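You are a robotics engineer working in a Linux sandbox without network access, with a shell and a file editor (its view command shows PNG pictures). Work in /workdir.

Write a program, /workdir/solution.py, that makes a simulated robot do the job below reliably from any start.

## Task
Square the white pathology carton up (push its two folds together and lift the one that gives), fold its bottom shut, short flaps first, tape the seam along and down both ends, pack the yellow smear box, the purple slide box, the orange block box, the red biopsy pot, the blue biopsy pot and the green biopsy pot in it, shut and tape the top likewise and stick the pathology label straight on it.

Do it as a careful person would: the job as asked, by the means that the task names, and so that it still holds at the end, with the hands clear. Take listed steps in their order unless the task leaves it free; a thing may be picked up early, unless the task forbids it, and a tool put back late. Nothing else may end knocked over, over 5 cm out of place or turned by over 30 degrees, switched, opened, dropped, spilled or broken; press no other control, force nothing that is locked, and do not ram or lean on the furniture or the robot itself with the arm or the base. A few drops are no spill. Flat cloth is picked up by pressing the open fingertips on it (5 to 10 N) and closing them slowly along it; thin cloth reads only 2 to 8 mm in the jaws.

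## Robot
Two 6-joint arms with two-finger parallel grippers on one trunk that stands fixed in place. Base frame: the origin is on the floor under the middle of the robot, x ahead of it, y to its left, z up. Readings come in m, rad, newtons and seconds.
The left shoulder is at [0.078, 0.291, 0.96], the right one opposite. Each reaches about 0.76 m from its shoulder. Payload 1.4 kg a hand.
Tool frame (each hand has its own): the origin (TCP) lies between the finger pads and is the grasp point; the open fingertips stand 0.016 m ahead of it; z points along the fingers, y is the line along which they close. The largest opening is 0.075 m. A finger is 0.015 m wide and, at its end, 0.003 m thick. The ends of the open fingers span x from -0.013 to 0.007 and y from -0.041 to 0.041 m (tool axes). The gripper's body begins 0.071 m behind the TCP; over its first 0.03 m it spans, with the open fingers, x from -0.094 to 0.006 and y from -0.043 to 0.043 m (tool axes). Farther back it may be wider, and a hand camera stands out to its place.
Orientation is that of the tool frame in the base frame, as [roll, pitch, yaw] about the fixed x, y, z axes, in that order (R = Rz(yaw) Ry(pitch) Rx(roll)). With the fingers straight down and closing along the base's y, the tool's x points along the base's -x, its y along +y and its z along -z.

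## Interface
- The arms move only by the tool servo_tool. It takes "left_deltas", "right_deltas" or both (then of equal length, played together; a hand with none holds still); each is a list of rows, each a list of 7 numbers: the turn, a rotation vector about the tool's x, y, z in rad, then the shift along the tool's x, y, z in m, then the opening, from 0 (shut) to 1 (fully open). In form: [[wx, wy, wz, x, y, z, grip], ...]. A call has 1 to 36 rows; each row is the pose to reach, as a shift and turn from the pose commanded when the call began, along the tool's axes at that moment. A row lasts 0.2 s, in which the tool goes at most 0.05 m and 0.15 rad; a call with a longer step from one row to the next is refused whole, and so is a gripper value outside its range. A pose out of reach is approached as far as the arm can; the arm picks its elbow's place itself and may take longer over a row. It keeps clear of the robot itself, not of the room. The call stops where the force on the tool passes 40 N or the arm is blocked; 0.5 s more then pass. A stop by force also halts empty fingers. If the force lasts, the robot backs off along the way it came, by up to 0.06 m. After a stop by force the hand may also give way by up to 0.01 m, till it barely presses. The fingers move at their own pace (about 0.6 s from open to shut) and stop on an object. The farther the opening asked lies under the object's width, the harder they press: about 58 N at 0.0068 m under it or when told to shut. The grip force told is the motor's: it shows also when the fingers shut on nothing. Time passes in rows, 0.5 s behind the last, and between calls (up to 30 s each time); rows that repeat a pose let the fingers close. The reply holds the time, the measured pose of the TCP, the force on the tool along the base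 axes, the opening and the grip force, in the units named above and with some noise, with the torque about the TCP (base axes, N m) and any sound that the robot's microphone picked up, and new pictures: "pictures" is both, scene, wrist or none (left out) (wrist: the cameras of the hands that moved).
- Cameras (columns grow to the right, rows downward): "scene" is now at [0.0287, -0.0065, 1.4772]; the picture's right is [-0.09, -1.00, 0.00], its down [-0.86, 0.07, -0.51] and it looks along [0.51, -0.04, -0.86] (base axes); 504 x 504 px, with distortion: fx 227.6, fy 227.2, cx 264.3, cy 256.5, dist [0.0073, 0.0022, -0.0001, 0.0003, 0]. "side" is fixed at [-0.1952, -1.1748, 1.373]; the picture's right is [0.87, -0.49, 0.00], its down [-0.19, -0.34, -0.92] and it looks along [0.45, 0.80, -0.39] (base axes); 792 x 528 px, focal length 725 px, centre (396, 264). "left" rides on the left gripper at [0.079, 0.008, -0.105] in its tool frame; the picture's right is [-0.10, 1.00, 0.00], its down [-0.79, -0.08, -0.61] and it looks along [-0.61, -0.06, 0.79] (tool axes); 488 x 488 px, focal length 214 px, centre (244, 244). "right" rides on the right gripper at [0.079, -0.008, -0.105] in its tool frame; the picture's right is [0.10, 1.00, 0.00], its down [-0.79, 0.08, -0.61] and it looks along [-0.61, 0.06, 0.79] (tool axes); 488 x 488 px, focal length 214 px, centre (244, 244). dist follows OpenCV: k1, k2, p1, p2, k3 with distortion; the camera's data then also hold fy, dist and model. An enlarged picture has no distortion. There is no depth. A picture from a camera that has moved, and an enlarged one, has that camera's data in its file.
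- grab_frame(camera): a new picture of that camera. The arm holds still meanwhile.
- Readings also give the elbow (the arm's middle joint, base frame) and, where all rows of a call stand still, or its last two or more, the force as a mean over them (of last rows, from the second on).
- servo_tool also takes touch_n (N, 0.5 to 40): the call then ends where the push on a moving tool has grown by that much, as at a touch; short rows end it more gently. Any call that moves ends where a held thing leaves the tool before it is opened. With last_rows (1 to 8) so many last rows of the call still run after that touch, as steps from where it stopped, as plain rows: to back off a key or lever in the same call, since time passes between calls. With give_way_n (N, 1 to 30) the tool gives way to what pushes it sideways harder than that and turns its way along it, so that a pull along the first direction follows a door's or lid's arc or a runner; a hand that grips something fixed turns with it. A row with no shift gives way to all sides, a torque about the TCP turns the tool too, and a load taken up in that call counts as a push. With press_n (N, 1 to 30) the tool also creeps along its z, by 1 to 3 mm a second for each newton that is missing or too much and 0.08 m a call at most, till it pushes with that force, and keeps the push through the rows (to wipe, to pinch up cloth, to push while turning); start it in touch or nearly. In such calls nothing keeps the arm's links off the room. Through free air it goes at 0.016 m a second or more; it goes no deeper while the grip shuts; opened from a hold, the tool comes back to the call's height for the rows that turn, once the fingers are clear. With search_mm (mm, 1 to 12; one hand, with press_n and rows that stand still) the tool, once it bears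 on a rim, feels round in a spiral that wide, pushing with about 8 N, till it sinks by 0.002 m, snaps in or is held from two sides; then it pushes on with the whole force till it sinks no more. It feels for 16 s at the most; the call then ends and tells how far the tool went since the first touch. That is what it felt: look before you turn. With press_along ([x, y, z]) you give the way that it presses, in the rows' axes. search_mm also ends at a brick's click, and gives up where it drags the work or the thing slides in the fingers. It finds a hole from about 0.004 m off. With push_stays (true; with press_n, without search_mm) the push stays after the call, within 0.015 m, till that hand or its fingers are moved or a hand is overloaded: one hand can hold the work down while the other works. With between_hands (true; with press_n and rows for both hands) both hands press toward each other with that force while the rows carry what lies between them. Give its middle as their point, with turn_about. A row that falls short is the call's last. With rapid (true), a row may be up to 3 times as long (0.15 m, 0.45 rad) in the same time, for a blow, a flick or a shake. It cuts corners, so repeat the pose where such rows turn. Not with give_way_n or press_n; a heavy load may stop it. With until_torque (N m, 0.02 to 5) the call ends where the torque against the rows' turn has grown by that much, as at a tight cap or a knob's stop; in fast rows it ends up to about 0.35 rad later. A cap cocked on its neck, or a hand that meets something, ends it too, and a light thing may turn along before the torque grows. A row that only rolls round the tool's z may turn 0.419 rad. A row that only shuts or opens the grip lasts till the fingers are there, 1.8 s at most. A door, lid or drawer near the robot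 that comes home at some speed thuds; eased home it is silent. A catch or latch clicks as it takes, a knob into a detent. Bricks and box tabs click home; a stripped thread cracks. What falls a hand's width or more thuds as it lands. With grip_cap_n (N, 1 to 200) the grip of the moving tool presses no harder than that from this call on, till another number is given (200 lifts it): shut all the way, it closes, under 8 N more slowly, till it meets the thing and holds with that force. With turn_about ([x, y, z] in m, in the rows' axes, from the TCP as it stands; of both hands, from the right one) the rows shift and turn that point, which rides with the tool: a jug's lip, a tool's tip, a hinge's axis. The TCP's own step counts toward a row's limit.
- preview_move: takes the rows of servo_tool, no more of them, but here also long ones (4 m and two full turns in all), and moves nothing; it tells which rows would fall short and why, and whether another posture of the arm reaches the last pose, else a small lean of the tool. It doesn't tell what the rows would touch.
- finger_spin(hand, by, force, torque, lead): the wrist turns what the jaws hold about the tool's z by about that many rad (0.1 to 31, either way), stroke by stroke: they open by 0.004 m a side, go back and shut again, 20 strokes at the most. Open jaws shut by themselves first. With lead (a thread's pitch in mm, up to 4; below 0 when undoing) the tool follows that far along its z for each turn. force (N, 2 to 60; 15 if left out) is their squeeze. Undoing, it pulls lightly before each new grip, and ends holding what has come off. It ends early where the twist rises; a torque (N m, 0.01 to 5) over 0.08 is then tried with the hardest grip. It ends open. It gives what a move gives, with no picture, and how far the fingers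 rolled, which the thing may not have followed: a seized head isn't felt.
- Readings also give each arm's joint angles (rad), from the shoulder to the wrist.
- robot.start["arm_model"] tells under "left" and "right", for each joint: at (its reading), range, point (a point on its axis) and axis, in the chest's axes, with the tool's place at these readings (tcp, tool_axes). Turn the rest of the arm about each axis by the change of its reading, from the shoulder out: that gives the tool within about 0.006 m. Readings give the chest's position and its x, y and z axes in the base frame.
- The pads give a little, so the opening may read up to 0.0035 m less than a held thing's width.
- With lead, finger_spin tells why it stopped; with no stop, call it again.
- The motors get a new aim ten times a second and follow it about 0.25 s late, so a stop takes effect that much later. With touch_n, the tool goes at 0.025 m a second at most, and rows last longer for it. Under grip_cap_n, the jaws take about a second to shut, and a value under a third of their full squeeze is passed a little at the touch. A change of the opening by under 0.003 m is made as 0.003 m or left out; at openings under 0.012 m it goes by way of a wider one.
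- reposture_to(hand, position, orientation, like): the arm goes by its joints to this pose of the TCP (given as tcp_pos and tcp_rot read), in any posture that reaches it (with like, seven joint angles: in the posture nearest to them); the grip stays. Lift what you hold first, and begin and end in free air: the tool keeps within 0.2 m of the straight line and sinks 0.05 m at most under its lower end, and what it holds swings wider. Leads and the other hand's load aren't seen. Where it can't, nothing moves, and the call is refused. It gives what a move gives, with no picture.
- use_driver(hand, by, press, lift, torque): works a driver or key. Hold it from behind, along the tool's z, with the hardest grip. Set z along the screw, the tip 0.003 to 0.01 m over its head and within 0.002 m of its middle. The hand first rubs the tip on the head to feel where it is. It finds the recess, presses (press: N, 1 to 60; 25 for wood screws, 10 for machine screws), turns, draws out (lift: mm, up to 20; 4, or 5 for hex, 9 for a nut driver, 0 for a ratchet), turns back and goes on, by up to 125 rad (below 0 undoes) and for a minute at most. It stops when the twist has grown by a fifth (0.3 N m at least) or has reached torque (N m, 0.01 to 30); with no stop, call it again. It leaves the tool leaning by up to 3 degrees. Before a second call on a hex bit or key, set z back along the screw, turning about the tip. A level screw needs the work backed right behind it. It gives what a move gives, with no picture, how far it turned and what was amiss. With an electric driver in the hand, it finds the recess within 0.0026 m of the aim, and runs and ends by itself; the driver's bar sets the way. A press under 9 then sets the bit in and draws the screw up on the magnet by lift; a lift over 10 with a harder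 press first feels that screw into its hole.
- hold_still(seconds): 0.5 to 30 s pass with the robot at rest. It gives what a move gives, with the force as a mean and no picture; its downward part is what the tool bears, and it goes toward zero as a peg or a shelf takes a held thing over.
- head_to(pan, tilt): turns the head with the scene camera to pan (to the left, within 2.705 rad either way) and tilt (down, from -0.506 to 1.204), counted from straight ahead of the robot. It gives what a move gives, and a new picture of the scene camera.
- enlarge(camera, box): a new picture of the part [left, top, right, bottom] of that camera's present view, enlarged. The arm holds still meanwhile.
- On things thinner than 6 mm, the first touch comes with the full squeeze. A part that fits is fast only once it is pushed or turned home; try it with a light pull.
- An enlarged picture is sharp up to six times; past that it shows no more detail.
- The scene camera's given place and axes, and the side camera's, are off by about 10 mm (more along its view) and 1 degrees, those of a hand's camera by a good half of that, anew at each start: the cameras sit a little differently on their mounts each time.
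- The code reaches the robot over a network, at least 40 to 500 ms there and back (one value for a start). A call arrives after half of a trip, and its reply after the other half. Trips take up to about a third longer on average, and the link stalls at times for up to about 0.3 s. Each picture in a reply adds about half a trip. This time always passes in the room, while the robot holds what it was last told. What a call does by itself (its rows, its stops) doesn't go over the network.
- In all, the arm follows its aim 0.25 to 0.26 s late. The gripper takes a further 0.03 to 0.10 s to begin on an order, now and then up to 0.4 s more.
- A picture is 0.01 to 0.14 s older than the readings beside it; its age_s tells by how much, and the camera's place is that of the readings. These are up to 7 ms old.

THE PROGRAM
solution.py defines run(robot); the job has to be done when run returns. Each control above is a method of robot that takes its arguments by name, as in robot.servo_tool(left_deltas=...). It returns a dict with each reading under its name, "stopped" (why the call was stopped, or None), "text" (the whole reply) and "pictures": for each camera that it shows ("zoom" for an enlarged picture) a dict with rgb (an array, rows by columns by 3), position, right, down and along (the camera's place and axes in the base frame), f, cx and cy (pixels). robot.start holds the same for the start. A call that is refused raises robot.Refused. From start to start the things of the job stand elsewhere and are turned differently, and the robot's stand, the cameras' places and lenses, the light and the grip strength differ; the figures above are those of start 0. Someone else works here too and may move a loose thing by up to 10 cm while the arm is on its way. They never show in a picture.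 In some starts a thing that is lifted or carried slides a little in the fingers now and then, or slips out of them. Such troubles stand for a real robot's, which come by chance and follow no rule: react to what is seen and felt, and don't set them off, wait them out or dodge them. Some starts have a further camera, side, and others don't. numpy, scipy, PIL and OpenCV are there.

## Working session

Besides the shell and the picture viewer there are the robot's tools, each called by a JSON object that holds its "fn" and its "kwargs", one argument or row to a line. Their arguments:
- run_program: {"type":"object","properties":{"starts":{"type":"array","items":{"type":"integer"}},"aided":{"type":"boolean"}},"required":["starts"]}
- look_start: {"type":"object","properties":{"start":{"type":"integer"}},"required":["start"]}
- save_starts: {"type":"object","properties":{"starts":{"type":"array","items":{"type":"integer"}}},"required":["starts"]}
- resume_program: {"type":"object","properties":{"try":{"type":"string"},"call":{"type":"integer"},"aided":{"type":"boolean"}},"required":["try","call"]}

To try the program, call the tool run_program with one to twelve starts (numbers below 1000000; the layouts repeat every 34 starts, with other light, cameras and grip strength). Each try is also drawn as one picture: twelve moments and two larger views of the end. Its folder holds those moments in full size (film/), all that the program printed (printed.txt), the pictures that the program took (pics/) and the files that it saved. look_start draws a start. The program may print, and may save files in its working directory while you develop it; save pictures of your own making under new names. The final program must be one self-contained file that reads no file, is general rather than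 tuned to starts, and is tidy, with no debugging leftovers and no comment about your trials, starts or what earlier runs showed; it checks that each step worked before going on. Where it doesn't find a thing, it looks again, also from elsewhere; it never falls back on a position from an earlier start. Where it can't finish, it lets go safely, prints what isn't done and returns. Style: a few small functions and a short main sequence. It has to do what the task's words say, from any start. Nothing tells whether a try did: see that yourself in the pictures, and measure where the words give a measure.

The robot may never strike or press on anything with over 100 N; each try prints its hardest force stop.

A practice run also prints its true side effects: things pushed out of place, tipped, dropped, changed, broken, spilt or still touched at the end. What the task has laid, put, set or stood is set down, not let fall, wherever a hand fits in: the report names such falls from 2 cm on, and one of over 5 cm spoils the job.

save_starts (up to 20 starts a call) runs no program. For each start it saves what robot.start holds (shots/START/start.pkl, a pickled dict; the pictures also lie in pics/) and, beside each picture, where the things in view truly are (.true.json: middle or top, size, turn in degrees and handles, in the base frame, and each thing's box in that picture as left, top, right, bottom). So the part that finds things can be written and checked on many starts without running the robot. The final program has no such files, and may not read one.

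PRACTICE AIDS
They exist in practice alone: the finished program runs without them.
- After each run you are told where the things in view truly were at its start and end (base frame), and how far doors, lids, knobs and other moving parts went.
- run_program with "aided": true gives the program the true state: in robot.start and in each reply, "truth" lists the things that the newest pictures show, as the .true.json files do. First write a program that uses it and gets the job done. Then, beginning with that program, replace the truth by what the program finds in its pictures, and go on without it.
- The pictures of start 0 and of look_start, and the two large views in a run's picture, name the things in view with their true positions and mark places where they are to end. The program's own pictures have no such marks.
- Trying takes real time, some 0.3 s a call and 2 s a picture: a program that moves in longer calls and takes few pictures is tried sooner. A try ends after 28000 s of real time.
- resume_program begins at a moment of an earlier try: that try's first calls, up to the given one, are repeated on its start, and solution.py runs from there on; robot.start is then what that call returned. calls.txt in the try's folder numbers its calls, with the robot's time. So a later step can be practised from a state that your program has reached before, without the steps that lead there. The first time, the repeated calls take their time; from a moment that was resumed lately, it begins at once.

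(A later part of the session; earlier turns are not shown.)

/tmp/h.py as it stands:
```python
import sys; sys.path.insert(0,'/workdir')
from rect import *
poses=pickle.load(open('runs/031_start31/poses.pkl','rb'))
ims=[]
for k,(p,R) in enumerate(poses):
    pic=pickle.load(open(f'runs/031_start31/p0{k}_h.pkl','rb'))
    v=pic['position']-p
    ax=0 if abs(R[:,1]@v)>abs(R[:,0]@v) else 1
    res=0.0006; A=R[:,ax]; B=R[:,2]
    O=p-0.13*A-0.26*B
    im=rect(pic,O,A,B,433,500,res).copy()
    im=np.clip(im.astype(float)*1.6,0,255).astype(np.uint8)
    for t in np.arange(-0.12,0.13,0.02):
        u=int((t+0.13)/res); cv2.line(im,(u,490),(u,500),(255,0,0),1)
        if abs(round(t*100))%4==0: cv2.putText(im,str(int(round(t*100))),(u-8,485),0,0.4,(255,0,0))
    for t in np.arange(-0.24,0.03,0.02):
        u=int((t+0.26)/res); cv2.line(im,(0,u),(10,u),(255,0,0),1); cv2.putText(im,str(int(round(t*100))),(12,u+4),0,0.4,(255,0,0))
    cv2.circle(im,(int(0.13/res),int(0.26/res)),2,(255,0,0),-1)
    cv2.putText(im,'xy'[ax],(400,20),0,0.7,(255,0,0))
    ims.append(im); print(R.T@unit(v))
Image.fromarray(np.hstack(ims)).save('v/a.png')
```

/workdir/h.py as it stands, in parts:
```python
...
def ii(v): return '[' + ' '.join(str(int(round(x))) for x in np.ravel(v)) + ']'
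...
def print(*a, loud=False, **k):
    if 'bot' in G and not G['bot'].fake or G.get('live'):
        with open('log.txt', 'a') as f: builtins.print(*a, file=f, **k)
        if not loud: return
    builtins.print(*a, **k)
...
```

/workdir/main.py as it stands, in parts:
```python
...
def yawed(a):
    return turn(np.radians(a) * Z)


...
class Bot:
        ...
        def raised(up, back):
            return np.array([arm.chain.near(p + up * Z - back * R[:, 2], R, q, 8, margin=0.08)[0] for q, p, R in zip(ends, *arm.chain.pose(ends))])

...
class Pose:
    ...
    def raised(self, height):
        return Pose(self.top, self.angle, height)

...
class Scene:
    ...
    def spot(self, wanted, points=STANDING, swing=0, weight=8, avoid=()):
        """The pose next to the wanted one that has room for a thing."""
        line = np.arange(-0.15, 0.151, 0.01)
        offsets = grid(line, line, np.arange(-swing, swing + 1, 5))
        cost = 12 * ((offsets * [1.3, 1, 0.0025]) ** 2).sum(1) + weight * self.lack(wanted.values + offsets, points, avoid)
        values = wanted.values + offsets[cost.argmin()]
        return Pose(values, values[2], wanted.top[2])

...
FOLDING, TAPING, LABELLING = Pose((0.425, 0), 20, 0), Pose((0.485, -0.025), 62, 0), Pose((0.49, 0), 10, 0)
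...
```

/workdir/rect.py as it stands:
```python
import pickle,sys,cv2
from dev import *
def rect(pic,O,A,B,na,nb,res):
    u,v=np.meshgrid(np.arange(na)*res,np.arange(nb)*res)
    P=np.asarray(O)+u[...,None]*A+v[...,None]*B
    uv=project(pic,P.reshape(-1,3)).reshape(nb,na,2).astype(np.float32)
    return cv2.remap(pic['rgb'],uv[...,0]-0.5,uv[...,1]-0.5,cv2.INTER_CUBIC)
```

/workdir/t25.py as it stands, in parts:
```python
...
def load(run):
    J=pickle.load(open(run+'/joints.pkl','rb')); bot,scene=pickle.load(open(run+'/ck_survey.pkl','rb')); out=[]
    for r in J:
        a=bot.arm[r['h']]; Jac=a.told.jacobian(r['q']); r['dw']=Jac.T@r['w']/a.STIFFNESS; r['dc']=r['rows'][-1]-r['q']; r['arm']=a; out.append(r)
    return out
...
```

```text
truly, at the start (base frame, m): white pathology carton middle [0.37, 0.012, 0.742], turned -93.0 degrees; yellow smear box middle [0.495, 0.235, 0.755], turned 82.0 degrees; white pathology carton inside top [0.326, 0.014, 0.818], turned -93.0 degrees; purple slide box middle [0.328, 0.265, 0.759], turned 83.0 degrees; orange block box middle [0.411, 0.25, 0.761], turned 76.0 degrees; red biopsy pot middle [0.345, 0.359, 0.765], turned 80.0 degrees; blue biopsy pot middle [0.428, 0.344, 0.765], turned 80.0 degrees; green biopsy pot middle [0.512, 0.328, 0.765], turned 80.0 degrees; pathology label middle [0.379, -0.579, 0.815], turned -61.0 degrees; white pathology carton front bottom flap middle [0.282, 0.017, 0.742], turned to 0.0 degrees (shut 90.0, open 0.0); white pathology carton left bottom flap middle [0.287, 0.051, 0.748], turned to 0.0 degrees (shut 90.0, open 0.0); white pathology carton back bottom flap middle [0.273, -0.133, 0.751], turned to 0.0 degrees (shut 90.0, open 0.0); white pathology carton left wall middle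 [0.372, 0.047, 0.748], turned to 2.0 degrees (shut 90.0, open 0.0); white pathology carton back wall middle [0.362, -0.138, 0.751], turned to 178.0 degrees (shut 90.0, open 0.0); white pathology carton front top flap middle [0.459, 0.007, 0.742], turned to 0.0 degrees (shut 90.0, open 0.0); white pathology carton left top flap middle [0.457, 0.042, 0.748], turned to 0.0 degrees (shut 90.0, open 0.0)
truly, at the end (base frame, m): white pathology carton middle [0.429, 0.015, 0.792], turned 87.0 degrees; yellow smear box middle [0.465, 0.011, 0.758], turned -93.0 degrees; white pathology carton inside top [0.506, 0.011, 0.748], turned 87.0 degrees; purple slide box middle [0.535, 0.014, 0.76], turned 88.0 degrees; orange block box middle [0.475, 0.083, 0.764], turned -94.0 degrees; red biopsy pot middle [0.541, 0.078, 0.768], turned -131.0 degrees; blue biopsy pot middle [0.54, -0.057, 0.768], turned 56.0 degrees; green biopsy pot middle [0.467, -0.048, 0.768], turned 71.0 degrees; pathology label middle [0.477, 0.01, 0.845], turned -2.0 degrees; label feeder middle [0.402, -0.566, 0.777], turned -61.0 degrees; red tape gun middle [0.458, -0.37, 0.769], turned -4.0 degrees; specimen tray middle [0.418, 0.296, 0.746], turned 82.0 degrees
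truly, parts that move: white pathology carton front bottom flap turns from 90 (shut) to 0 (open) degrees: 0 at the start, 0 to 90.3 on the way, 90 at the end; white pathology carton left bottom flap turns from 90 (shut) to 0 (open) degrees: 0 at the start, 0 to 146 on the way, 89.7 at the end; white pathology carton back bottom flap turns from 90 (shut) to 0 (open) degrees: 0 at the start, -15.6 to 90.3 on the way, 90 at the end; white pathology carton left wall turns from 90 (shut) to 0 (open) degrees: 2 at the start, 2 to 135 on the way, 90.1 at the end; white pathology carton back wall turns from 90 (shut) to 0 (open) degrees: 178 at the start, 45 to 178 on the way, 89.9 at the end; white pathology carton front top flap turns from 90 (shut) to 0 (open) degrees: 0 at the start, -11.1 to 90.3 on the way, 90.2 at the end; white pathology carton left top flap turns from 90 (shut) to 0 (open) degrees: 0 at the start, -0.2 to 130 on the way, 89.9 at the end; white pathology carton back top flap turns from 90 (shut) to 0 (open) degrees: 0 at the start, -1.1 to 90.3 on the way, 90.2 at the end
   NOTE 1075 gunback ["right hand out of reach, approached as far as the arm can: row 1 (row 1: the arm can't take that pose from this posture; short by 0.0 m and 0.052 rad)"]

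start 120: the program ran to its end; ended at 1797 s after 1216 calls; force stops 0; side effects: none; picture: runs/113_start120/film.png
truly, at the start (base frame, m): white pathology carton middle [0.504, 0.053, 0.742], turned -78.0 degrees; yellow smear box middle [0.485, 0.271, 0.755], turned 19.0 degrees; white pathology carton inside top [0.461, 0.044, 0.818], turned -78.0 degrees; purple slide box middle [0.436, 0.433, 0.759], turned 20.0 degrees; orange block box middle [0.46, 0.352, 0.761], turned 13.0 degrees; red biopsy pot middle [0.527, 0.461, 0.765], turned 17.0 degrees; blue biopsy pot middle [0.551, 0.38, 0.765], turned 17.0 degrees; green biopsy pot middle [0.576, 0.298, 0.765], turned 17.0 degrees; pathology label middle [0.476, -0.475, 0.815], turned -100.0 degrees; white pathology carton front bottom flap middle [0.417, 0.035, 0.742], turned to 0.0 degrees (shut 90.0, open 0.0); white pathology carton left bottom flap middle [0.414, 0.071, 0.748], turned to 0.0 degrees (shut 90.0, open 0.0); white pathology carton back bottom flap middle [0.447, -0.111, 0.751], turned to 0.0 degrees (shut 90.0, open 0.0); white pathology carton left wall middle [0.497, 0.088, 0.748], turned to 2.0 degrees (shut 90.0, open 0.0); white pathology carton back wall middle [0.534, -0.094, 0.751], turned to 178.0 degrees (shut 90.0, open 0.0); white pathology carton left top flap middle [0.58, 0.105, 0.748], turned to 0.0 degrees (shut 90.0, open 0.0); white pathology carton front top flap middle [0.591, 0.071, 0.742], turned to 0.0 degrees (shut 90.0, open 0.0)
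truly, at the end (base frame, m): white pathology carton middle [0.434, 0.024, 0.792], turned 89.0 degrees; yellow smear box middle [0.476, 0.019, 0.756], turned 90.0 degrees; white pathology carton inside top [0.511, 0.022, 0.748], turned 89.0 degrees; purple slide box middle [0.541, 0.028, 0.76], turned 89.0 degrees; orange block box middle [0.48, 0.091, 0.764], turned 91.0 degrees; red biopsy pot middle [0.549, 0.113, 0.768], turned 169.0 degrees; blue biopsy pot middle [0.542, -0.041, 0.768], turned -7.0 degrees; green biopsy pot middle [0.477, -0.043, 0.768], turned -14.0 degrees; pathology label middle [0.481, 0.021, 0.845], turned -1.0 degrees; label feeder middle [0.501, -0.479, 0.777], turned -100.0 degrees; specimen tray middle [0.499, 0.364, 0.746], turned 17.0 degrees
truly, parts that move: white pathology carton front bottom flap turns from 90 (shut) to 0 (open) degrees: 0 at the start, 0 to 90.3 on the way, 90 at the end; white pathology carton left bottom flap turns from 90 (shut) to 0 (open) degrees: 0 at the start, 0 to 147.9 on the way, 89.7 at the end; white pathology carton back bottom flap turns from 90 (shut) to 0 (open) degrees: 0 at the start, -14.1 to 90.3 on the way, 90 at the end; white pathology carton left wall turns from 90 (shut) to 0 (open) degrees: 2 at the start, 2 to 135 on the way, 89 at the end; white pathology carton back wall turns from 90 (shut) to 0 (open) degrees: 178 at the start, 45 to 178 on the way, 91 at the end; white pathology carton left top flap turns from 90 (shut) to 0 (open) degrees: 0 at the start, -2.3 to 130 on the way, 89.9 at the end; white pathology carton front top flap turns from 90 (shut) to 0 (open) degrees: 0 at the start, -11.2 to 90.3 on the way, 90.2 at the end; white pathology carton back top flap turns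 from 90 (shut) to 0 (open) degrees: 0 at the start, -0.5 to 90.3 on the way, 90.2 at the end
   NOTE 580 stand2 ["right hand out of reach, approached as far as the arm can: row 1 (row 1: the arm can't take that pose from this posture; short by 0.0 m and 0.052 rad)"]
   NOTE 665 orange ['stopped in row 6 (left hand): the held thing left the tool; the commanded pose is now the measured one']
   SOUND 665 orange thud
   RETRY 665 orange pack:1998 put_item:1969 approach:1205 stopped in row 6 (left hand): the held thing left the tool;

start 129: the program ran to its end; ended at 1892 s after 1164 calls; force stops 0; side effects: none; picture: runs/113_start129/film.png
truly, at the start (base frame, m): white pathology carton middle [0.469, 0.071, 0.742], turned -72.0 degrees; yellow smear box middle [0.494, 0.456, 0.755], turned -168.0 degrees; white pathology carton inside top [0.427, 0.057, 0.818], turned -72.0 degrees; purple slide box middle [0.524, 0.288, 0.759], turned -167.0 degrees; orange block box middle [0.509, 0.372, 0.761], turned -174.0 degrees; red biopsy pot middle [0.431, 0.272, 0.765], turned -170.0 degrees; blue biopsy pot middle [0.416, 0.355, 0.765], turned -170.0 degrees; green biopsy pot middle [0.401, 0.439, 0.765], turned -170.0 degrees; pathology label middle [0.491, -0.474, 0.815], turned -96.0 degrees; white pathology carton front bottom flap middle [0.385, 0.044, 0.742], turned to 0.0 degrees (shut 90.0, open 0.0); white pathology carton left bottom flap middle [0.378, 0.078, 0.748], turned to 0.0 degrees (shut 90.0, open 0.0); white pathology carton back bottom flap middle [0.431, -0.099, 0.751], turned to 0.0 degrees (shut 90.0, open 0.0); white pathology carton right bottom flap middle [0.446, -0.131, 0.744], turned to -0.0 degrees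 (shut 90.0, open 0.0); white pathology carton left wall middle [0.458, 0.104, 0.748], turned to 2.0 degrees (shut 90.0, open 0.0); white pathology carton back wall middle [0.516, -0.072, 0.751], turned to 178.0 degrees (shut 90.0, open 0.0); white pathology carton left top flap middle [0.539, 0.131, 0.748], turned to 0.0 degrees (shut 90.0, open 0.0)
truly, at the end (base frame, m): white pathology carton middle [0.433, 0.015, 0.792], turned 90.0 degrees; yellow smear box middle [0.469, 0.019, 0.756], turned -89.0 degrees; white pathology carton inside top [0.51, 0.015, 0.748], turned 90.0 degrees; purple slide box middle [0.539, 0.022, 0.761], turned -92.0 degrees; orange block box middle [0.477, 0.092, 0.764], turned -91.0 degrees; red biopsy pot middle [0.551, 0.083, 0.768], turned -19.0 degrees; blue biopsy pot middle [0.541, -0.051, 0.768], turned -168.0 degrees; green biopsy pot middle [0.471, -0.05, 0.768], turned 167.0 degrees; pathology label middle [0.478, 0.013, 0.845], turned 1.0 degrees; label feeder middle [0.517, -0.477, 0.777], turned -96.0 degrees; specimen tray middle [0.47, 0.365, 0.746], turned -170.0 degrees; red tape gun middle [0.473, -0.299, 0.769], turned 1.0 degrees
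truly, parts that move: white pathology carton front bottom flap turns from 90 (shut) to 0 (open) degrees: 0 at the start, -0.2 to 90.3 on the way, 90 at the end; white pathology carton left bottom flap turns from 90 (shut) to 0 (open) degrees: 0 at the start, 0 to 147 on the way, 89.7 at the end; white pathology carton back bottom flap turns from 90 (shut) to 0 (open) degrees: 0 at the start, -18 to 90.3 on the way, 90 at the end; white pathology carton right bottom flap turns from 90 (shut) to 0 (open) degrees: -0 at the start, -0 to 143.1 on the way, 89.7 at the end; white pathology carton left wall turns from 90 (shut) to 0 (open) degrees: 2 at the start, 2 to 135 on the way, 89 at the end; white pathology carton back wall turns from 90 (shut) to 0 (open) degrees: 178 at the start, 45 to 178 on the way, 91 at the end; white pathology carton left top flap turns from 90 (shut) to 0 (open) degrees: 0 at the start, -2.1 to 130 on the way, 89.9 at the end; white pathology carton front top flap turns from 90 (shut) to 0 (open) degrees: 0 at the start, -9.3 to 90.3 on the way, 90.2 at the end

start 131: the program ran to its end; ended at 1743 s after 1136 calls; force stops 0; side effects: none; picture: runs/113_start131/film.png
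truly, at the start (base frame, m): white pathology carton middle [0.508, 0.015, 0.742], turned -85.0 degrees; yellow smear box middle [0.425, 0.199, 0.755], turned 9.0 degrees; white pathology carton inside top [0.464, 0.011, 0.818], turned -85.0 degrees; purple slide box middle [0.403, 0.367, 0.759], turned 10.0 degrees; orange block box middle [0.414, 0.283, 0.761], turned 4.0 degrees; red biopsy pot middle [0.497, 0.379, 0.765], turned 7.0 degrees; blue biopsy pot middle [0.509, 0.295, 0.765], turned 7.0 degrees; green biopsy pot middle [0.52, 0.211, 0.765], turned 7.0 degrees; pathology label middle [0.537, -0.508, 0.815], turned -103.0 degrees; white pathology carton back bottom flap middle [0.432, -0.142, 0.751], turned to 0.0 degrees (shut 90.0, open 0.0); white pathology carton front bottom flap middle [0.42, 0.007, 0.742], turned to 0.0 degrees (shut 90.0, open 0.0); white pathology carton left bottom flap middle [0.42, 0.042, 0.748], turned to 0.0 degrees (shut 90.0, open 0.0); white pathology carton right bottom flap middle [0.439, -0.177, 0.744], turned to -0.0 degrees (shut 90.0, open 0.0); white pathology carton back wall middle [0.521, -0.135, 0.751], turned to 178.0 degrees (shut 90.0, open 0.0); white pathology carton left wall middle [0.505, 0.05, 0.748], turned to 2.0 degrees (shut 90.0, open 0.0); white pathology carton right wall middle [0.524, -0.17, 0.744], turned to 2.0 degrees (shut 90.0, open 0.0)
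truly, at the end (base frame, m): white pathology carton middle [0.434, 0.016, 0.792], turned 91.0 degrees; yellow smear box middle [0.471, 0.014, 0.756], turned 93.0 degrees; white pathology carton inside top [0.511, 0.018, 0.748], turned 91.0 degrees; purple slide box middle [0.539, 0.025, 0.76], turned 92.0 degrees; orange block box middle [0.475, 0.088, 0.764], turned 96.0 degrees; red biopsy pot middle [0.541, 0.087, 0.768], turned 162.0 degrees; blue biopsy pot middle [0.543, -0.048, 0.768], turned 14.0 degrees; green biopsy pot middle [0.48, -0.047, 0.768], turned 0.0 degrees; pathology label middle [0.481, 0.018, 0.846], turned 2.0 degrees; label feeder middle [0.562, -0.514, 0.777], turned -103.0 degrees; specimen tray middle [0.454, 0.288, 0.746], turned 7.0 degrees; red tape gun middle [0.516, -0.337, 0.769], turned 4.0 degrees
truly, parts that move: white pathology carton back bottom flap turns from 90 (shut) to 0 (open) degrees: 0 at the start, -17.6 to 90.3 on the way, 90 at the end; white pathology carton front bottom flap turns from 90 (shut) to 0 (open) degrees: 0 at the start, 0 to 90.3 on the way, 90 at the end; white pathology carton left bottom flap turns from 90 (shut) to 0 (open) degrees: 0 at the start, 0 to 148 on the way, 89.7 at the end; white pathology carton right bottom flap turns from 90 (shut) to 0 (open) degrees: -0 at the start, -0.1 to 140.9 on the way, 89.7 at the end; white pathology carton back wall turns from 90 (shut) to 0 (open) degrees: 178 at the start, 45 to 178 on the way, 91.2 at the end; white pathology carton left wall turns from 90 (shut) to 0 (open) degrees: 2 at the start, 2 to 135 on the way, 88.8 at the end; white pathology carton right wall turns from 90 (shut) to 0 (open) degrees: 2 at the start, 2 to 135 on the way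, 88.8 at the end; white pathology carton left top flap turns from 90 (shut) to 0 (open) degrees: 0 at the start, -3.2 to 130 on the way, 89.9 at the end

start 132: the program ran to its end; ended at 2463 s after 1558 calls; force stops 0; side effects: none; picture: runs/113_start132/film.png
truly, at the start (base frame, m): white pathology carton middle [0.38, 0.149, 0.742], turned -118.0 degrees; yellow smear box middle [0.458, 0.537, 0.755], turned 161.0 degrees; white pathology carton inside top [0.34, 0.17, 0.818], turned -118.0 degrees; purple slide box middle [0.397, 0.378, 0.759], turned 162.0 degrees; orange block box middle [0.427, 0.458, 0.761], turned 155.0 degrees; red biopsy pot middle [0.308, 0.412, 0.765], turned 159.0 degrees; blue biopsy pot middle [0.339, 0.492, 0.765], turned 159.0 degrees; green biopsy pot middle [0.369, 0.571, 0.765], turned 159.0 degrees; pathology label middle [0.382, -0.413, 0.815], turned -72.0 degrees; white pathology carton back wall middle [0.31, 0.016, 0.751], turned to 178.0 degrees (shut 90.0, open 0.0); white pathology carton back bottom flap middle [0.231, 0.058, 0.751], turned to 0.0 degrees (shut 90.0, open 0.0); white pathology carton back top flap middle [0.388, -0.025, 0.751], turned to 0.0 degrees (shut 90.0, open 0.0); white pathology carton front bottom flap middle [0.301, 0.19, 0.742], turned to 0.0 degrees (shut 90.0, open 0.0); white pathology carton left wall middle [0.396, 0.18, 0.748], turned to 2.0 degrees (shut 90.0, open 0.0); white pathology carton front top flap middle [0.458, 0.107, 0.742], turned to 0.0 degrees (shut 90.0, open 0.0); white pathology carton left bottom flap middle [0.321, 0.22, 0.748], turned to 0.0 degrees (shut 90.0, open 0.0)
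truly, at the end (base frame, m): white pathology carton middle [0.484, -0.117, 0.866], turned -25.0 degrees; yellow smear box middle [0.458, 0.537, 0.755], turned 161.0 degrees; white pathology carton inside top [0.516, -0.047, 0.911], turned -25.0 degrees; purple slide box middle [0.397, 0.378, 0.759], turned 162.0 degrees; orange block box middle [0.427, 0.458, 0.761], turned 155.0 degrees; red biopsy pot middle [0.308, 0.412, 0.765], turned 159.0 degrees; blue biopsy pot middle [0.339, 0.492, 0.765], turned 159.0 degrees; green biopsy pot middle [0.369, 0.571, 0.765], turned 159.0 degrees; pathology label middle [0.382, -0.413, 0.815], turned -72.0 degrees; specimen tray middle [0.39, 0.472, 0.746], turned 159.0 degrees; label feeder middle [0.407, -0.406, 0.777], turned -72.0 degrees; pink patient top middle [0.607, -0.453, 0.784], its own corners (two of the hem, then the upper outer ends) [[0.616, -0.547, 0.744], [0.588, -0.443, 0.742], [0.736, -0.534, 0.752], [0.548, -0.522, 0.741]], the middle of its top edge [0.64, -0.343, 0.744], 12% lying open; red tape gun middle [0.302, -0.195, 0.769], turned 108.0 degrees
truly, parts that move: white pathology carton back wall turns from 90 (shut) to 0 (open) degrees: 178 at the start, 45 to 178 on the way, 90.1 at the end; white pathology carton back bottom flap turns from 90 (shut) to 0 (open) degrees: 0 at the start, -8.8 to 83.4 on the way, 47.7 at the end; white pathology carton back top flap turns from 90 (shut) to 0 (open) degrees: 0 at the start, 0 to 1 on the way, 0.4 at the end; white pathology carton front bottom flap turns from 90 (shut) to 0 (open) degrees: 0 at the start, -0.2 to 81.4 on the way, 46.8 at the end; white pathology carton left wall turns from 90 (shut) to 0 (open) degrees: 2 at the start, 2 to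 135 on the way, 89.9 at the end; white pathology carton front top flap turns from 90 (shut) to 0 (open) degrees: 0 at the start, 0 to 1.4 on the way, 0.9 at the end; white pathology carton left bottom flap turns from 90 (shut) to 0 (open) degrees: 0 at the start, 0 to 137.8 on the way, 86.7 at the end; white pathology carton left top flap turns from 90 (shut) to 0 (open) degrees: 0 at the start, 0 to 0 on the way, -0 at the end
   NOTE 152 square ["right hand out of reach, approached as far as the arm can: row 7 (row 7: the arm would meet the robot's body; short by 0.006 m and 0.017 rad)"]
   RETRY 399 gunturn turn_gun:1756 lay_gun:1729 put_down:1217 the right hand finds no free way
   RETRY 435 gunturn turn_gun:1756 lay_gun:1729 put_down:1217 the right hand finds no free way
   RETRY 471 gunturn turn_gun:1756 lay_gun:1729 put_down:1217 the right hand finds no free way
   RETRY 702 tape tape:1863 shift_bo:1529 the carton cannot be slid to its place
   RETRY 820 tape tape:1863 shift_bo:1529 the carton cannot be slid to its place
   RETRY 940 tape tape:1863 shift_bo:1529 the carton cannot be slid to its place
   RETRY 1065 tape tape:1863 shift_bo:1529 the carton cannot be slid to its place
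   RETRY 1189 tape tape:1863 shift_bo:1529 the carton cannot be slid to its place
   RETRY 1310 tape tape:1863 shift_bo:1529 the carton cannot be slid to its place
   RETRY 1427 tape tape:1863 shift_bo:1529 the carton cannot be slid to its place
   RETRY 1543 tape tape:1863 shift_bo:1529 the carton cannot be slid to its place
FAIL tape persist:2139 tape:1863 shift_bo:1529 the carton cannot be slid to its place call 1558

start 130: the program ran to its end; ended at 2183 s after 1205 calls; force stops 0; side effects: none; picture: runs/113_start130/film.png
truly, at the start (base frame, m): white pathology carton middle [0.457, 0.053, 0.742], turned -84.0 degrees; yellow smear box middle [0.582, 0.41, 0.755], turned 136.0 degrees; white pathology carton inside top [0.413, 0.049, 0.818], turned -84.0 degrees; purple slide box middle [0.459, 0.292, 0.759], turned 137.0 degrees; orange block box middle [0.521, 0.351, 0.761], turned 130.0 degrees; red biopsy pot middle [0.394, 0.361, 0.765], turned 134.0 degrees; blue biopsy pot middle [0.455, 0.42, 0.765], turned 134.0 degrees; green biopsy pot middle [0.516, 0.478, 0.765], turned 134.0 degrees; pathology label middle [0.466, -0.449, 0.815], turned -107.0 degrees; white pathology carton back bottom flap middle [0.384, -0.105, 0.751], turned to 0.0 degrees (shut 90.0, open 0.0); white pathology carton front bottom flap middle [0.369, 0.044, 0.742], turned to 0.0 degrees (shut 90.0, open 0.0); white pathology carton left bottom flap middle [0.369, 0.079, 0.748], turned to 0.0 degrees (shut 90.0, open 0.0); white pathology carton right bottom flap middle [0.392, -0.14, 0.744], turned to -0.0 degrees (shut 90.0, open 0.0); white pathology carton back wall middle [0.472, -0.096, 0.751], turned to 178.0 degrees (shut 90.0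, open 0.0); white pathology carton left wall middle [0.454, 0.088, 0.748], turned to 2.0 degrees (shut 90.0, open 0.0); white pathology carton right wall middle [0.476, -0.131, 0.744], turned to 2.0 degrees (shut 90.0, open 0.0)
truly, at the end (base frame, m): white pathology carton middle [0.434, 0.014, 0.792], turned 89.0 degrees; yellow smear box middle [0.481, 0.011, 0.758], turned -90.0 degrees; white pathology carton inside top [0.511, 0.014, 0.748], turned 89.0 degrees; purple slide box middle [0.54, 0.021, 0.761], turned -89.0 degrees; orange block box middle [0.481, 0.083, 0.764], turned -89.0 degrees; red biopsy pot middle [0.546, 0.091, 0.768], turned -76.0 degrees; blue biopsy pot middle [0.541, -0.051, 0.768], turned 111.0 degrees; green biopsy pot middle [0.476, -0.05, 0.768], turned 104.0 degrees; pathology label middle [0.472, 0.011, 0.845], turned 0.0 degrees; label feeder middle [0.49, -0.456, 0.777], turned -107.0 degrees; specimen tray middle [0.493, 0.38, 0.746], turned 134.0 degrees
truly, parts that move: white pathology carton back bottom flap turns from 90 (shut) to 0 (open) degrees: 0 at the start, -24.5 to 90.3 on the way, 90 at the end; white pathology carton front bottom flap turns from 90 (shut) to 0 (open) degrees: 0 at the start, -0.4 to 90.3 on the way, 90 at the end; white pathology carton left bottom flap turns from 90 (shut) to 0 (open) degrees: 0 at the start, 0 to 148 on the way, 89.7 at the end; white pathology carton right bottom flap turns from 90 (shut) to 0 (open) degrees: -0 at the start, -0 to 137 on the way, 89.7 at the end; white pathology carton back wall turns from 90 (shut) to 0 (open) degrees: 178 at the start, 45 to 178 on the way, 91.2 at the end; white pathology carton left wall turns from 90 (shut) to 0 (open) degrees: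 2 at the start, 2 to 135 on the way, 88.8 at the end; white pathology carton right wall turns from 90 (shut) to 0 (open) degrees: 2 at the start, 2 to 135 on the way, 88.8 at the end; white pathology carton left top flap turns from 90 (shut) to 0 (open) degrees: 0 at the start, -2.5 to 130 on the way, 89.9 at the end

start 121: the program ran to its end; ended at 2222 s after 1347 calls; force stops 0; side effects: lab gun is still touched; picture: runs/113_start121/film.png
truly, at the start (base frame, m): white pathology carton middle [0.349, 0.121, 0.742], turned -107.0 degrees; yellow smear box middle [0.321, 0.368, 0.755], turned -2.0 degrees; white pathology carton inside top [0.306, 0.135, 0.818], turned -107.0 degrees; purple slide box middle [0.334, 0.538, 0.759], turned -1.0 degrees; orange block box middle [0.328, 0.453, 0.761], turned -8.0 degrees; red biopsy pot middle [0.429, 0.53, 0.765], turned -4.0 degrees; blue biopsy pot middle [0.422, 0.446, 0.765], turned -4.0 degrees; green biopsy pot middle [0.416, 0.361, 0.765], turned -4.0 degrees; pathology label middle [0.309, -0.401, 0.815], turned -117.0 degrees; white pathology carton back wall middle [0.304, -0.022, 0.751], turned to 178.0 degrees (shut 90.0, open 0.0); white pathology carton back bottom flap middle [0.219, 0.005, 0.751], turned to 0.0 degrees (shut 90.0, open 0.0); white pathology carton back top flap middle [0.389, -0.048, 0.751], turned to 0.0 degrees (shut 90.0, open 0.0); white pathology carton front bottom flap middle [0.264, 0.148, 0.742], turned to 0.0 degrees (shut 90.0, open 0.0); white pathology carton left wall middle [0.359, 0.155, 0.748], turned to 2.0 degrees (shut 90.0, open 0.0); white pathology carton left bottom flap middle [0.278, 0.18, 0.748], turned to 0.0 degrees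 (shut 90.0, open 0.0); white pathology carton front top flap middle [0.433, 0.095, 0.742], turned to 0.0 degrees (shut 90.0, open 0.0)
truly, at the end (base frame, m): white pathology carton middle [0.489, -0.087, 0.866], turned -6.0 degrees; yellow smear box middle [0.321, 0.368, 0.755], turned -2.0 degrees; white pathology carton inside top [0.498, -0.011, 0.911], turned -6.0 degrees; purple slide box middle [0.334, 0.538, 0.759], turned -1.0 degrees; orange block box middle [0.328, 0.453, 0.761], turned -8.0 degrees; red biopsy pot middle [0.429, 0.53, 0.765], turned -4.0 degrees; blue biopsy pot middle [0.422, 0.446, 0.765], turned -4.0 degrees; green biopsy pot middle [0.416, 0.361, 0.765], turned -4.0 degrees; pathology label middle [0.309, -0.401, 0.815], turned -117.0 degrees; red tape gun middle [0.169, -0.644, 1.108], turned 75.0 degrees; specimen tray middle [0.368, 0.45, 0.746], turned -4.0 degrees
truly, parts that move: white pathology carton back wall turns from 90 (shut) to 0 (open) degrees: 178 at the start, 45 to 178 on the way, 90.1 at the end; white pathology carton back bottom flap turns from 90 (shut) to 0 (open) degrees: 0 at the start, -15.7 to 90.3 on the way, 52.9 at the end; white pathology carton back top flap turns from 90 (shut) to 0 (open) degrees: 0 at the start, 0 to 1.1 on the way, 0.8 at the end; white pathology carton front bottom flap turns from 90 (shut) to 0 (open) degrees: 0 at the start, -1.7 to 90.3 on the way, 52.5 at the end; white pathology carton left wall turns from 90 (shut) to 0 (open) degrees: 2 at the start, 2 to 135 on the way, 89.9 at the end; white pathology carton left bottom flap turns from 90 (shut) to 0 (open) degrees: 0 at the start, 0 to 149.6 on the way, 87.2 at the end; white pathology carton front top flap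 turns from 90 (shut) to 0 (open) degrees: 0 at the start, -0.4 to 2.5 on the way, 2.4 at the end; white pathology carton left top flap turns from 90 (shut) to 0 (open) degrees: 0 at the start, 0 to 0 on the way, -0 at the end
   NOTE 155 square ["right hand out of reach, approached as far as the arm can: row 7 (row 7: the arm would meet the robot's body; short by 0.015 m and 0.052 rad)"]
   RETRY 589 tape tape:1872 tape_up:1799 settle:396 a hand is held up
   RETRY 601 tape tape:1865 hold_shu:1586 approach:1205 call:34 call:319 row 1 steps farther than a row can; nothing moved
   RETRY 612 tape tape:1865 hold_shu:1586 approach:1205 call:34 call:319 row 1 steps farther than a row can; nothing moved
   RETRY 754 tape tape:1863 shift_bo:1529 the carton cannot be slid to its place
   RETRY 901 tape tape:1863 shift_bo:1529 the carton cannot be slid to its place
   RETRY 1045 tape tape:1863 shift_bo:1529 the carton cannot be slid to its place
   RETRY 1189 tape tape:1863 shift_bo:1529 the carton cannot be slid to its place
   RETRY 1333 tape tape:1863 shift_bo:1529 the carton cannot be slid to its place
FAIL tape persist:2139 tape:1863 shift_bo:1529 the carton cannot be slid to its place call 1342

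start 111: the program ran to its end; ended at 2109 s after 1148 calls; force stops 0; side effects: none; picture: runs/113_start111/film.png
truly, at the start (base frame, m): white pathology carton middle [0.477, 0.031, 0.742], turned -83.0 degrees; yellow smear box middle [0.528, 0.404, 0.755], turned 158.0 degrees; white pathology carton inside top [0.433, 0.026, 0.818], turned -83.0 degrees; purple slide box middle [0.458, 0.249, 0.759], turned 159.0 degrees; orange block box middle [0.493, 0.327, 0.761], turned 152.0 degrees; red biopsy pot middle [0.372, 0.288, 0.765], turned 156.0 degrees; blue biopsy pot middle [0.407, 0.366, 0.765], turned 156.0 degrees; green biopsy pot middle [0.442, 0.443, 0.765], turned 156.0 degrees; pathology label middle [0.49, -0.513, 0.815], turned -106.0 degrees; white pathology carton front bottom flap middle [0.389, 0.021, 0.742], turned to 0.0 degrees (shut 90.0, open 0.0); white pathology carton left bottom flap middle [0.389, 0.056, 0.748], turned to 0.0 degrees (shut 90.0, open 0.0); white pathology carton back bottom flap middle [0.407, -0.128, 0.751], turned to 0.0 degrees (shut 90.0, open 0.0); white pathology carton right bottom flap middle [0.415, -0.162, 0.744], turned to -0.0 degrees (shut 90.0, open 0.0); white pathology carton left wall middle [0.473, 0.066, 0.748], turned to 2.0 degrees (shut 90.0, open 0.0); white pathology carton back wall middle [0.495, -0.118, 0.751], turned to 178.0 degrees (shut 90.0, open 0.0); white pathology carton left top flap middle [0.558, 0.076, 0.748], turned to 0.0 degrees (shut 90.0, open 0.0)
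truly, at the end (base frame, m): white pathology carton middle [0.438, 0.02, 0.792], turned 90.0 degrees; yellow smear box middle [0.475, 0.016, 0.756], turned -87.0 degrees; white pathology carton inside top [0.515, 0.021, 0.748], turned 90.0 degrees; purple slide box middle [0.546, 0.017, 0.761], turned -90.0 degrees; orange block box middle [0.486, 0.089, 0.764], turned -87.0 degrees; red biopsy pot middle [0.55, 0.088, 0.768], turned -31.0 degrees; blue biopsy pot middle [0.547, -0.043, 0.768], turned 129.0 degrees; green biopsy pot middle [0.479, -0.043, 0.768], turned 124.0 degrees; pathology label middle [0.479, 0.017, 0.845], turned 1.0 degrees; label feeder middle [0.515, -0.52, 0.777], turned -106.0 degrees; specimen tray middle [0.457, 0.344, 0.746], turned 156.0 degrees; red tape gun middle [0.474, -0.351, 0.769], turned 0.0 degrees
truly, parts that move: white pathology carton front bottom flap turns from 90 (shut) to 0 (open) degrees: 0 at the start, 0 to 90.3 on the way, 90 at the end; white pathology carton left bottom flap turns from 90 (shut) to 0 (open) degrees: 0 at the start, 0 to 148.7 on the way, 89.7 at the end; white pathology carton back bottom flap turns from 90 (shut) to 0 (open) degrees: 0 at the start, -18.3 to 90.3 on the way, 90 at the end; white pathology carton right bottom flap turns from 90 (shut) to 0 (open) degrees: -0 at the start, -0 to 146.6 on the way, 89.7 at the end; white pathology carton left wall turns from 90 (shut) to 0 (open) degrees: 2 at the start, 2 to 135 on the way, 88.8 at the end; white pathology carton back wall turns from 90 (shut) to 0 (open) degrees: 178 at the start, 45 to 178 on the way, 91.2 at the end; white pathology carton left top flap turns from 90 (shut) to 0 (open) degrees: 0 at the start, -3.4 to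 130 on the way, 89.9 at the end; white pathology carton front top flap turns from 90 (shut) to 0 (open) degrees: 0 at the start, -14.3 to 90.3 on the way, 90.2 at the end

start 123: the program ran to its end; ended at 1814 s after 1194 calls; force stops 0; side effects: none; picture: runs/113_start123/film.png
truly, at the start (base frame, m): white pathology carton middle [0.508, -0.013, 0.742], turned -108.0 degrees; yellow smear box middle [0.614, 0.377, 0.755], turned 122.0 degrees; white pathology carton inside top [0.465, 0.001, 0.818], turned -108.0 degrees; purple slide box middle [0.467, 0.292, 0.759], turned 123.0 degrees; orange block box middle [0.54, 0.334, 0.761], turned 116.0 degrees; red biopsy pot middle [0.419, 0.374, 0.765], turned 120.0 degrees; blue biopsy pot middle [0.492, 0.417, 0.765], turned 120.0 degrees; green biopsy pot middle [0.566, 0.459, 0.765], turned 120.0 degrees; pathology label middle [0.462, -0.538, 0.815], turned -91.0 degrees; white pathology carton back bottom flap middle [0.377, -0.129, 0.751], turned to 0.0 degrees (shut 90.0, open 0.0); white pathology carton right bottom flap middle [0.37, -0.163, 0.744], turned to -0.0 degrees (shut 90.0, open 0.0); white pathology carton front bottom flap middle [0.423, 0.014, 0.742], turned to 0.0 degrees (shut 90.0, open 0.0); white pathology carton left bottom flap middle [0.438, 0.046, 0.748], turned to 0.0 degrees (shut 90.0, open 0.0); white pathology carton back wall middle [0.462, -0.156, 0.751], turned to 178.0 degrees (shut 90.0, open 0.0); white pathology carton left wall middle [0.518, 0.02, 0.748], turned to 2.0 degrees (shut 90.0, open 0.0); white pathology carton back top flap middle [0.546, -0.183, 0.751], turned to 0.0 degrees (shut 90.0, open 0.0)
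truly, at the end (base frame, m): white pathology carton middle [0.439, 0.01, 0.792], turned 91.0 degrees; yellow smear box middle [0.483, 0.016, 0.756], turned 90.0 degrees; white pathology carton inside top [0.516, 0.011, 0.748], turned 91.0 degrees; purple slide box middle [0.549, 0.019, 0.76], turned -88.0 degrees; orange block box middle [0.481, 0.088, 0.764], turned -90.0 degrees; red biopsy pot middle [0.553, 0.082, 0.768], turned -88.0 degrees; blue biopsy pot middle [0.552, -0.049, 0.768], turned 104.0 degrees; green biopsy pot middle [0.482, -0.059, 0.768], turned -46.0 degrees; pathology label middle [0.483, 0.007, 0.846], turned 1.0 degrees; label feeder middle [0.488, -0.539, 0.777], turned -91.0 degrees; specimen tray middle [0.52, 0.369, 0.746], turned 120.0 degrees; red tape gun middle [0.51, -0.357, 0.769], turned -6.0 degrees
truly, parts that move: white pathology carton back bottom flap turns from 90 (shut) to 0 (open) degrees: 0 at the start, -15 to 90.3 on the way, 90 at the end; white pathology carton right bottom flap turns from 90 (shut) to 0 (open) degrees: -0 at the start, -0 to 142.8 on the way, 89.7 at the end; white pathology carton front bottom flap turns from 90 (shut) to 0 (open) degrees: 0 at the start, -0.1 to 90.3 on the way, 90 at the end; white pathology carton left bottom flap turns from 90 (shut) to 0 (open) degrees: 0 at the start, 0 to 148.3 on the way, 89.7 at the end; white pathology carton back wall turns from 90 (shut) to 0 (open) degrees: 178 at the start, 45 to 178 on the way, 91.1 at the end; white pathology carton left wall turns from 90 (shut) to 0 (open) degrees: 2 at the start, 2 to 135 on the way, 88.9 at the end; white pathology carton back top flap turns from 90 (shut) to 0 (open) degrees: 0 at the start, -0.2 to 90.3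 on the way, 90.2 at the end; white pathology carton left top flap turns from 90 (shut) to 0 (open) degrees: 0 at the start, -1.8 to 130 on the way, 89.9 at the end
   RETRY 867 longs2 fold_lon:1569 fold_lon:1552 press_sh:1542 the short flaps do not go down
   RETRY 898 longs2 fold_lon:1569 fold_lon:1552 press_sh:1542 the short flaps do not go down
```

View /workdir/runs/113_start132/film.png

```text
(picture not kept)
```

```bash
cd /workdir; sed -n '/== shorts /,$p' runs/113_start132/log.txt | cut -c1-200 | head -70
```

```text
== shorts 383
   fit 46 tape gun 0.97/153 [280 -235 -6] 
   fit 47 close 0.96/112 [279 -236 -6 -5] 
   RETRY 399 gunturn turn_gun:1756 lay_gun:1729 put_down:1217 the right hand finds no free way
   fit 48 tape gun 0.98/153 [284 -234 -5] 
   fit 49 close 0.98/110 [282 -235 -6 -5] 
   RETRY 435 gunturn turn_gun:1756 lay_gun:1729 put_down:1217 the right hand finds no free way
   fit 50 tape gun 0.97/153 [285 -230 -5] 
   fit 51 close 0.96/110 [284 -232 -5 -6] 
   RETRY 471 gunturn turn_gun:1756 lay_gun:1729 put_down:1217 the right hand finds no free way
   fit 52 tape gun 0.97/153 [290 -226 -5] 
   fit 53 close 0.96/107 [289 -228 -5 -6] 

== gunturn 515
   way 7 left [1, 1, 48]
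   60 pressed l[-2 -9 11]   61 84  bbf=83 bw=88 fbf=0 lbf=90 ltf=-0 lw=92 rbf=89 [0.432, -0.107, 0.87] -32.0 90 l[-1 -11 6] r[1 -12 -5]
   64 84  bbf=47 bw=90 fbf=81 lbf=89 ltf=-0 lw=90 rbf=89 [0.428, -0.109, 0.866] -34.0 90 l[8 -4 3] r[-2 7 -46]

== longs 595
   way 7 left [1, 1, 48]
   way 7 left [1, 1, 48]
   fit 72 carton2 0.53/91 [468 -9 65 2 48 87 43 81] bbf=48 bw=90 fbf=47 lbf=87 ltf=-0 lw=90 rbf=87
   fit 73 carton2 0.48/371 [514 -34 65 -2 48 91 47 82] 
   way 7 left [1, 1, 48]
   way 7 left [1, 1, 48]
   way 7 left [1, 1, 48]
   RETRY 702 tape tape:1863 shift_bo:1529 the carton cannot be slid to its place
   way 7 left [1, 1, 48]
   way 7 left [1, 1, 48]
   fit 89 carton2 0.52/93 [459 -24 67 -3 47 87 44 87] bbf=48 bw=90 fbf=47 lbf=87 ltf=-0 lw=90 rbf=87
   way 7 left [1, 1, 48]
   way 7 left [1, 1, 48]
   way 7 left [1, 1, 48]
   RETRY 820 tape tape:1863 shift_bo:1529 the carton cannot be slid to its place
   way 7 left [1, 1, 48]
   way 7 left [1, 1, 48]
   way 7 left [1, 1, 48]
   way 7 left [1, 1, 48]
   fit 111 carton2 0.44/124 [459 -25 68 8 48 87 44 -17] bbf=48 bw=90 fbf=47 lbf=87 ltf=-0 lw=90 rbf=87
   way 7 left [1, 1, 48]
   RETRY 940 tape tape:1863 shift_bo:1529 the carton cannot be slid to its place
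   way 7 left [1, 1, 48]
   way 7 left [1, 1, 48]
   fit 121 carton2 0.55/91 [464 -17 64 2 48 87 47 80] bbf=48 bw=90 fbf=47 lbf=87 ltf=-0 lw=90 rbf=87
   fit 122 carton2 0.56/375 [513 -43 63 3 48 87 46 93] 
   way 7 left [1, 1, 48]
   way 7 left [1, 1, 48]
   way 7 left [1, 1, 48]
   RETRY 1065 tape tape:1863 shift_bo:1529 the carton cannot be slid to its place
   way 7 left [1, 1, 48]
   way 7 left [1, 1, 48]
   fit 138 carton2 0.50/148 [457 -22 67 4 21 87 47 -14] bbf=48 bw=90 fbf=47 lbf=87 ltf=-0 lw=90 rbf=87
   way 7 left [1, 1, 48]
   fit 142 carton2 0.50/129 [464 -17 65 6 48 87 47 -15] bbf=48 bw=90 fbf=47 lbf=87 ltf=-0 lw=90 rbf=87
   fit 143 carton2 0.56/370 [519 -45 65 0 47 83 47 79] 
   way 7 left [1, 1, 48]
   way 7 left [1, 1, 48]
   RETRY 1189 tape tape:1863 shift_bo:1529 the carton cannot be slid to its place
   way 7 left [1, 1, 48]
   way 7 left [1, 1, 48]
   way 7 left [1, 1, 48]
   way 7 left [1, 1, 48]
   fit 162 carton2 0.47/126 [457 -24 67 6 48 87 46 -17] bbf=48 bw=90 fbf=47 lbf=87 ltf=-0 lw=90 rbf=87
   way 7 left [1, 1, 48]
   RETRY 1310 tape tape:1863 shift_bo:1529 the carton cannot be slid to its place
   fit 166 carton2 0.63/366 [519 -45 65 -2 48 76 46 81] 
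   way 7 left [1, 1, 48]
   way 7 left [1, 1, 48]
   way 7 left [1, 1, 48]
   way 7 left [1, 1, 48]
```

```bash
cd /workdir && cat > t45.py <<'E'
import sys,glob,pickle
from h import *
d=sys.argv[1]
bot,scene=pickle.load(open(d+'/ck_longs.pkl','rb'))
print('goal',scene.spot(TAPING.raised(scene.box.top[2])).values,'box',scene.box.values,'rest',scene.rest.values,'home',scene.home.values)
for f in sorted(glob.glob(d+'/p*_fit_carton2.pkl'))[int(sys.argv[2]):int(sys.argv[3])]:
    x=pickle.load(open(f,'rb')); t=x['truth'].get('C')
    print(f[-20:-16],x['stage'],'exp',ii(x['box'].values*[1000,1000,1]),'fit',ii(x['values']*[1000,1000,1,1,1,1,1,1]), t and (ii(np.array(t['centre'][:2])*1000+76.5*yawed(t['yaw']+90)[:2,0]), t['yaw']+90))
E
python t45.py runs/113_start132 8 40; python t45.py runs/113_start121 8 40
```

```text
goal [ 0.485 -0.025 62.   ] box [ 0.467 -0.043 56.663] rest [  0.338  -0.286 107.   ] home [ 0.28  -0.235 -6.275]
p040 shorts exp [432 -1 18] fit [432 -1 18 -10 0 -2 0 46] ('[428 13]', 18.0)
p042 shorts exp [432 -1 18] fit [433 -7 20 -9 1 42 0 44] ('[430 2]', 20.0)
p043 shorts exp [433 -7 20] fit [433 -7 20 -8 1 37 0 44] ('[430 2]', 20.0)
p045 shorts exp [433 -7 20] fit [434 -9 20 -8 1 81 0 87] ('[430 2]', 20.0)
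p054 longs exp [434 -9 20] fit [431 1 20 -2 2 90 0 83] ('[430 2]', 20.0)
p055 longs exp [431 1 20] fit [431 1 19 -2 2 91 0 79] ('[430 2]', 20.0)
p056 longs exp [431 1 19] fit [431 1 19 -2 2 91 0 73] ('[430 2]', 20.0)
p057 longs exp [485 -25 62] fit [469 -26 60 -2 2 85 0 73] ('[469 -26]', 60.0)
p058 longs exp [469 -26 60] fit [469 -26 60 -2 2 74 1 73] ('[469 -26]', 60.0)
p059 longs exp [469 -26 60] fit [468 -27 60 -2 1 73 2 72] ('[469 -26]', 60.0)
p062 longs exp [468 -27 60] fit [463 -36 58 0 45 78 1 75] ('[467 -38]', 58.0)
p063 longs exp [463 -36 58] fit [463 -36 57 0 46 86 1 77] ('[467 -38]', 58.0)
p065 longs exp [463 -36 57] fit [467 -43 57 0 45 87 45 79] ('[467 -43]', 57.0)
p066 tape exp [467 -43 57] fit [467 -43 57 0 45 87 45 79] ('[467 -43]', 57.0)
p067 tape exp [467 -43 57] fit [467 -43 57 0 45 87 45 80] ('[467 -43]', 57.0)
p068 tape exp [467 -43 57] fit [466 -44 58 -1 45 87 45 81] ('[467 -43]', 57.0)
p069 tape exp [485 -25 62] fit [514 -49 59 1 46 87 44 80] ('[515 -51]', 59.0)
p070 tape exp [514 -49 59] fit [512 -50 59 0 45 86 47 86] ('[515 -51]', 59.0)
p071 tape exp [512 -50 59] fit [514 -50 60 0 46 86 44 84] ('[515 -51]', 59.0)
p072 tape exp [485 -25 62] fit [468 -9 65 2 48 87 43 81] ('[533 -43]', 65.0)
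p073 tape exp [485 -25 62] fit [514 -34 65 -2 48 91 47 82] ('[533 -43]', 65.0)
p074 tape exp [485 -25 62] fit [531 -41 65 -1 46 86 46 86] ('[533 -43]', 65.0)
p075 tape exp [531 -41 65] fit [531 -41 65 -1 46 86 47 86] ('[533 -43]', 65.0)
p076 tape exp [531 -41 65] fit [533 -42 65 -1 46 86 46 84] ('[533 -43]', 65.0)
p077 tape exp [485 -25 62] fit [510 -38 66 0 47 86 45 84] ('[512 -40]', 66.0)
p078 tape exp [510 -38 66] fit [510 -39 66 -1 47 86 46 86] ('[512 -40]', 66.0)
p079 tape exp [510 -39 66] fit [512 -38 66 0 48 86 44 85] ('[512 -40]', 66.0)
p080 tape exp [485 -25 62] fit [512 -43 68 -1 47 86 44 87] ('[514 -45]', 68.0)
p081 tape exp [512 -43 68] fit [512 -44 68 -1 46 86 46 86] ('[514 -45]', 68.0)
p082 tape exp [512 -44 68] fit [513 -43 68 -1 48 86 44 86] ('[514 -45]', 68.0)
p083 tape exp [485 -25 62] fit [520 -52 67 -1 47 86 46 86] ('[522 -54]', 67.0)
p084 tape exp [520 -52 67] fit [520 -52 67 -1 47 86 46 86] ('[522 -54]', 67.0)
goal [ 0.485 -0.025 62.   ] box [ 0.471 -0.052 58.661] rest [  0.328  -0.171 -49.   ] home [ 0.294 -0.244  2.833]
p042 shorts exp [441 7 19] fit [440 9 19 -2 0 0 -1 41] ('[439 10]', 19.0)
p044 shorts exp [440 9 19] fit [439 11 21 -2 0 45 -1 42] ('[437 12]', 21.0)
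p045 shorts exp [439 11 21] fit [439 11 21 -2 0 45 -1 41] ('[437 12]', 21.0)
p047 shorts exp [439 11 21] fit [438 11 21 -3 0 88 -1 67] ('[437 13]', 21.0)
p050 longs exp [438 11 21] fit [438 11 21 -3 0 89 1 66] ('[437 13]', 21.0)
p051 longs exp [438 11 21] fit [438 11 21 -3 0 90 1 66] ('[437 13]', 21.0)
p052 longs exp [438 11 21] fit [438 11 21 -3 0 90 1 66] ('[437 13]', 21.0)
p053 longs exp [485 -25 62] fit [475 -25 60 -3 0 81 0 66] ('[475 -25]', 60.0)
p054 longs exp [475 -25 60] fit [475 -25 60 -3 0 81 0 66] ('[475 -25]', 60.0)
p055 longs exp [475 -25 60] fit [475 -25 60 -3 -1 81 0 66] ('[475 -25]', 60.0)
p058 longs exp [475 -25 60] fit [469 -38 60 2 44 87 1 60] ('[476 -40]', 59.0)
p059 longs exp [469 -38 60] fit [470 -39 60 3 44 88 1 61] ('[476 -40]', 59.0)
p061 longs exp [470 -39 60] fit [471 -52 59 -2 42 86 45 63] ('[471 -52]', 59.0)
p062 tape exp [471 -52 59] fit [472 -53 59 0 42 87 45 62] ('[471 -52]', 59.0)
p063 tape exp [472 -53 59] fit [472 -53 59 0 42 87 45 62] ('[471 -52]', 59.0)
p064 tape exp [472 -53 59] fit [473 -54 60 -2 42 87 45 64] ('[471 -52]', 59.0)
p065 tape exp [485 -25 62] fit [503 -53 57 0 45 87 48 65] ('[504 -53]', 57.0)
p066 tape exp [503 -53 57] fit [501 -52 58 1 45 86 47 64] ('[504 -53]', 57.0)
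p067 tape exp [501 -52 58] fit [502 -53 58 0 45 86 47 67] ('[504 -53]', 57.0)
p068 tape exp [485 -25 62] fit [489 -38 68 0 47 86 47 67] ('[488 -39]', 68.0)
p069 tape exp [489 -38 68] fit [489 -38 68 0 49 86 47 66] ('[488 -39]', 68.0)
p070 tape exp [489 -38 68] fit [483 -41 68 0 45 85 45 67] ('[487 -41]', 68.0)
p072 tape exp [483 -41 68] fit [483 -42 68 0 84 120 84 120] ('[487 -42]', 68.0)
p077 tape exp [483 -42 68] fit [487 -43 68 1 85 120 91 120] ('[487 -42]', 68.0)
p078 tape exp [487 -43 68] fit [489 -44 68 0 90 120 91 120] ('[487 -42]', 68.0)
p079 tape exp [489 -44 68] fit [487 -43 68 1 90 120 91 120] ('[487 -42]', 68.0)
p080 tape exp [487 -43 68] fit [487 -43 68 1 90 120 91 120] ('[487 -42]', 68.0)
p081 tape exp [487 -43 68] fit [488 -43 68 1 90 120 91 120] ('[487 -42]', 68.0)
p082 tape exp [488 -43 68] fit [499 -50 77 0 87 108 90 45] ('[546 152]', 27.0)
p083 tape exp [488 -43 68] fit [499 -50 76 0 90 108 89 45] ('[546 152]', 27.0)
p084 tape exp [488 -43 68] fit [545 152 27 1 72 3 48 21] ('[546 152]', 27.0)
p085 tape exp [545 152 27] fit [545 141 29 0 72 1 51 22] ('[545 141]', 29.0)
```

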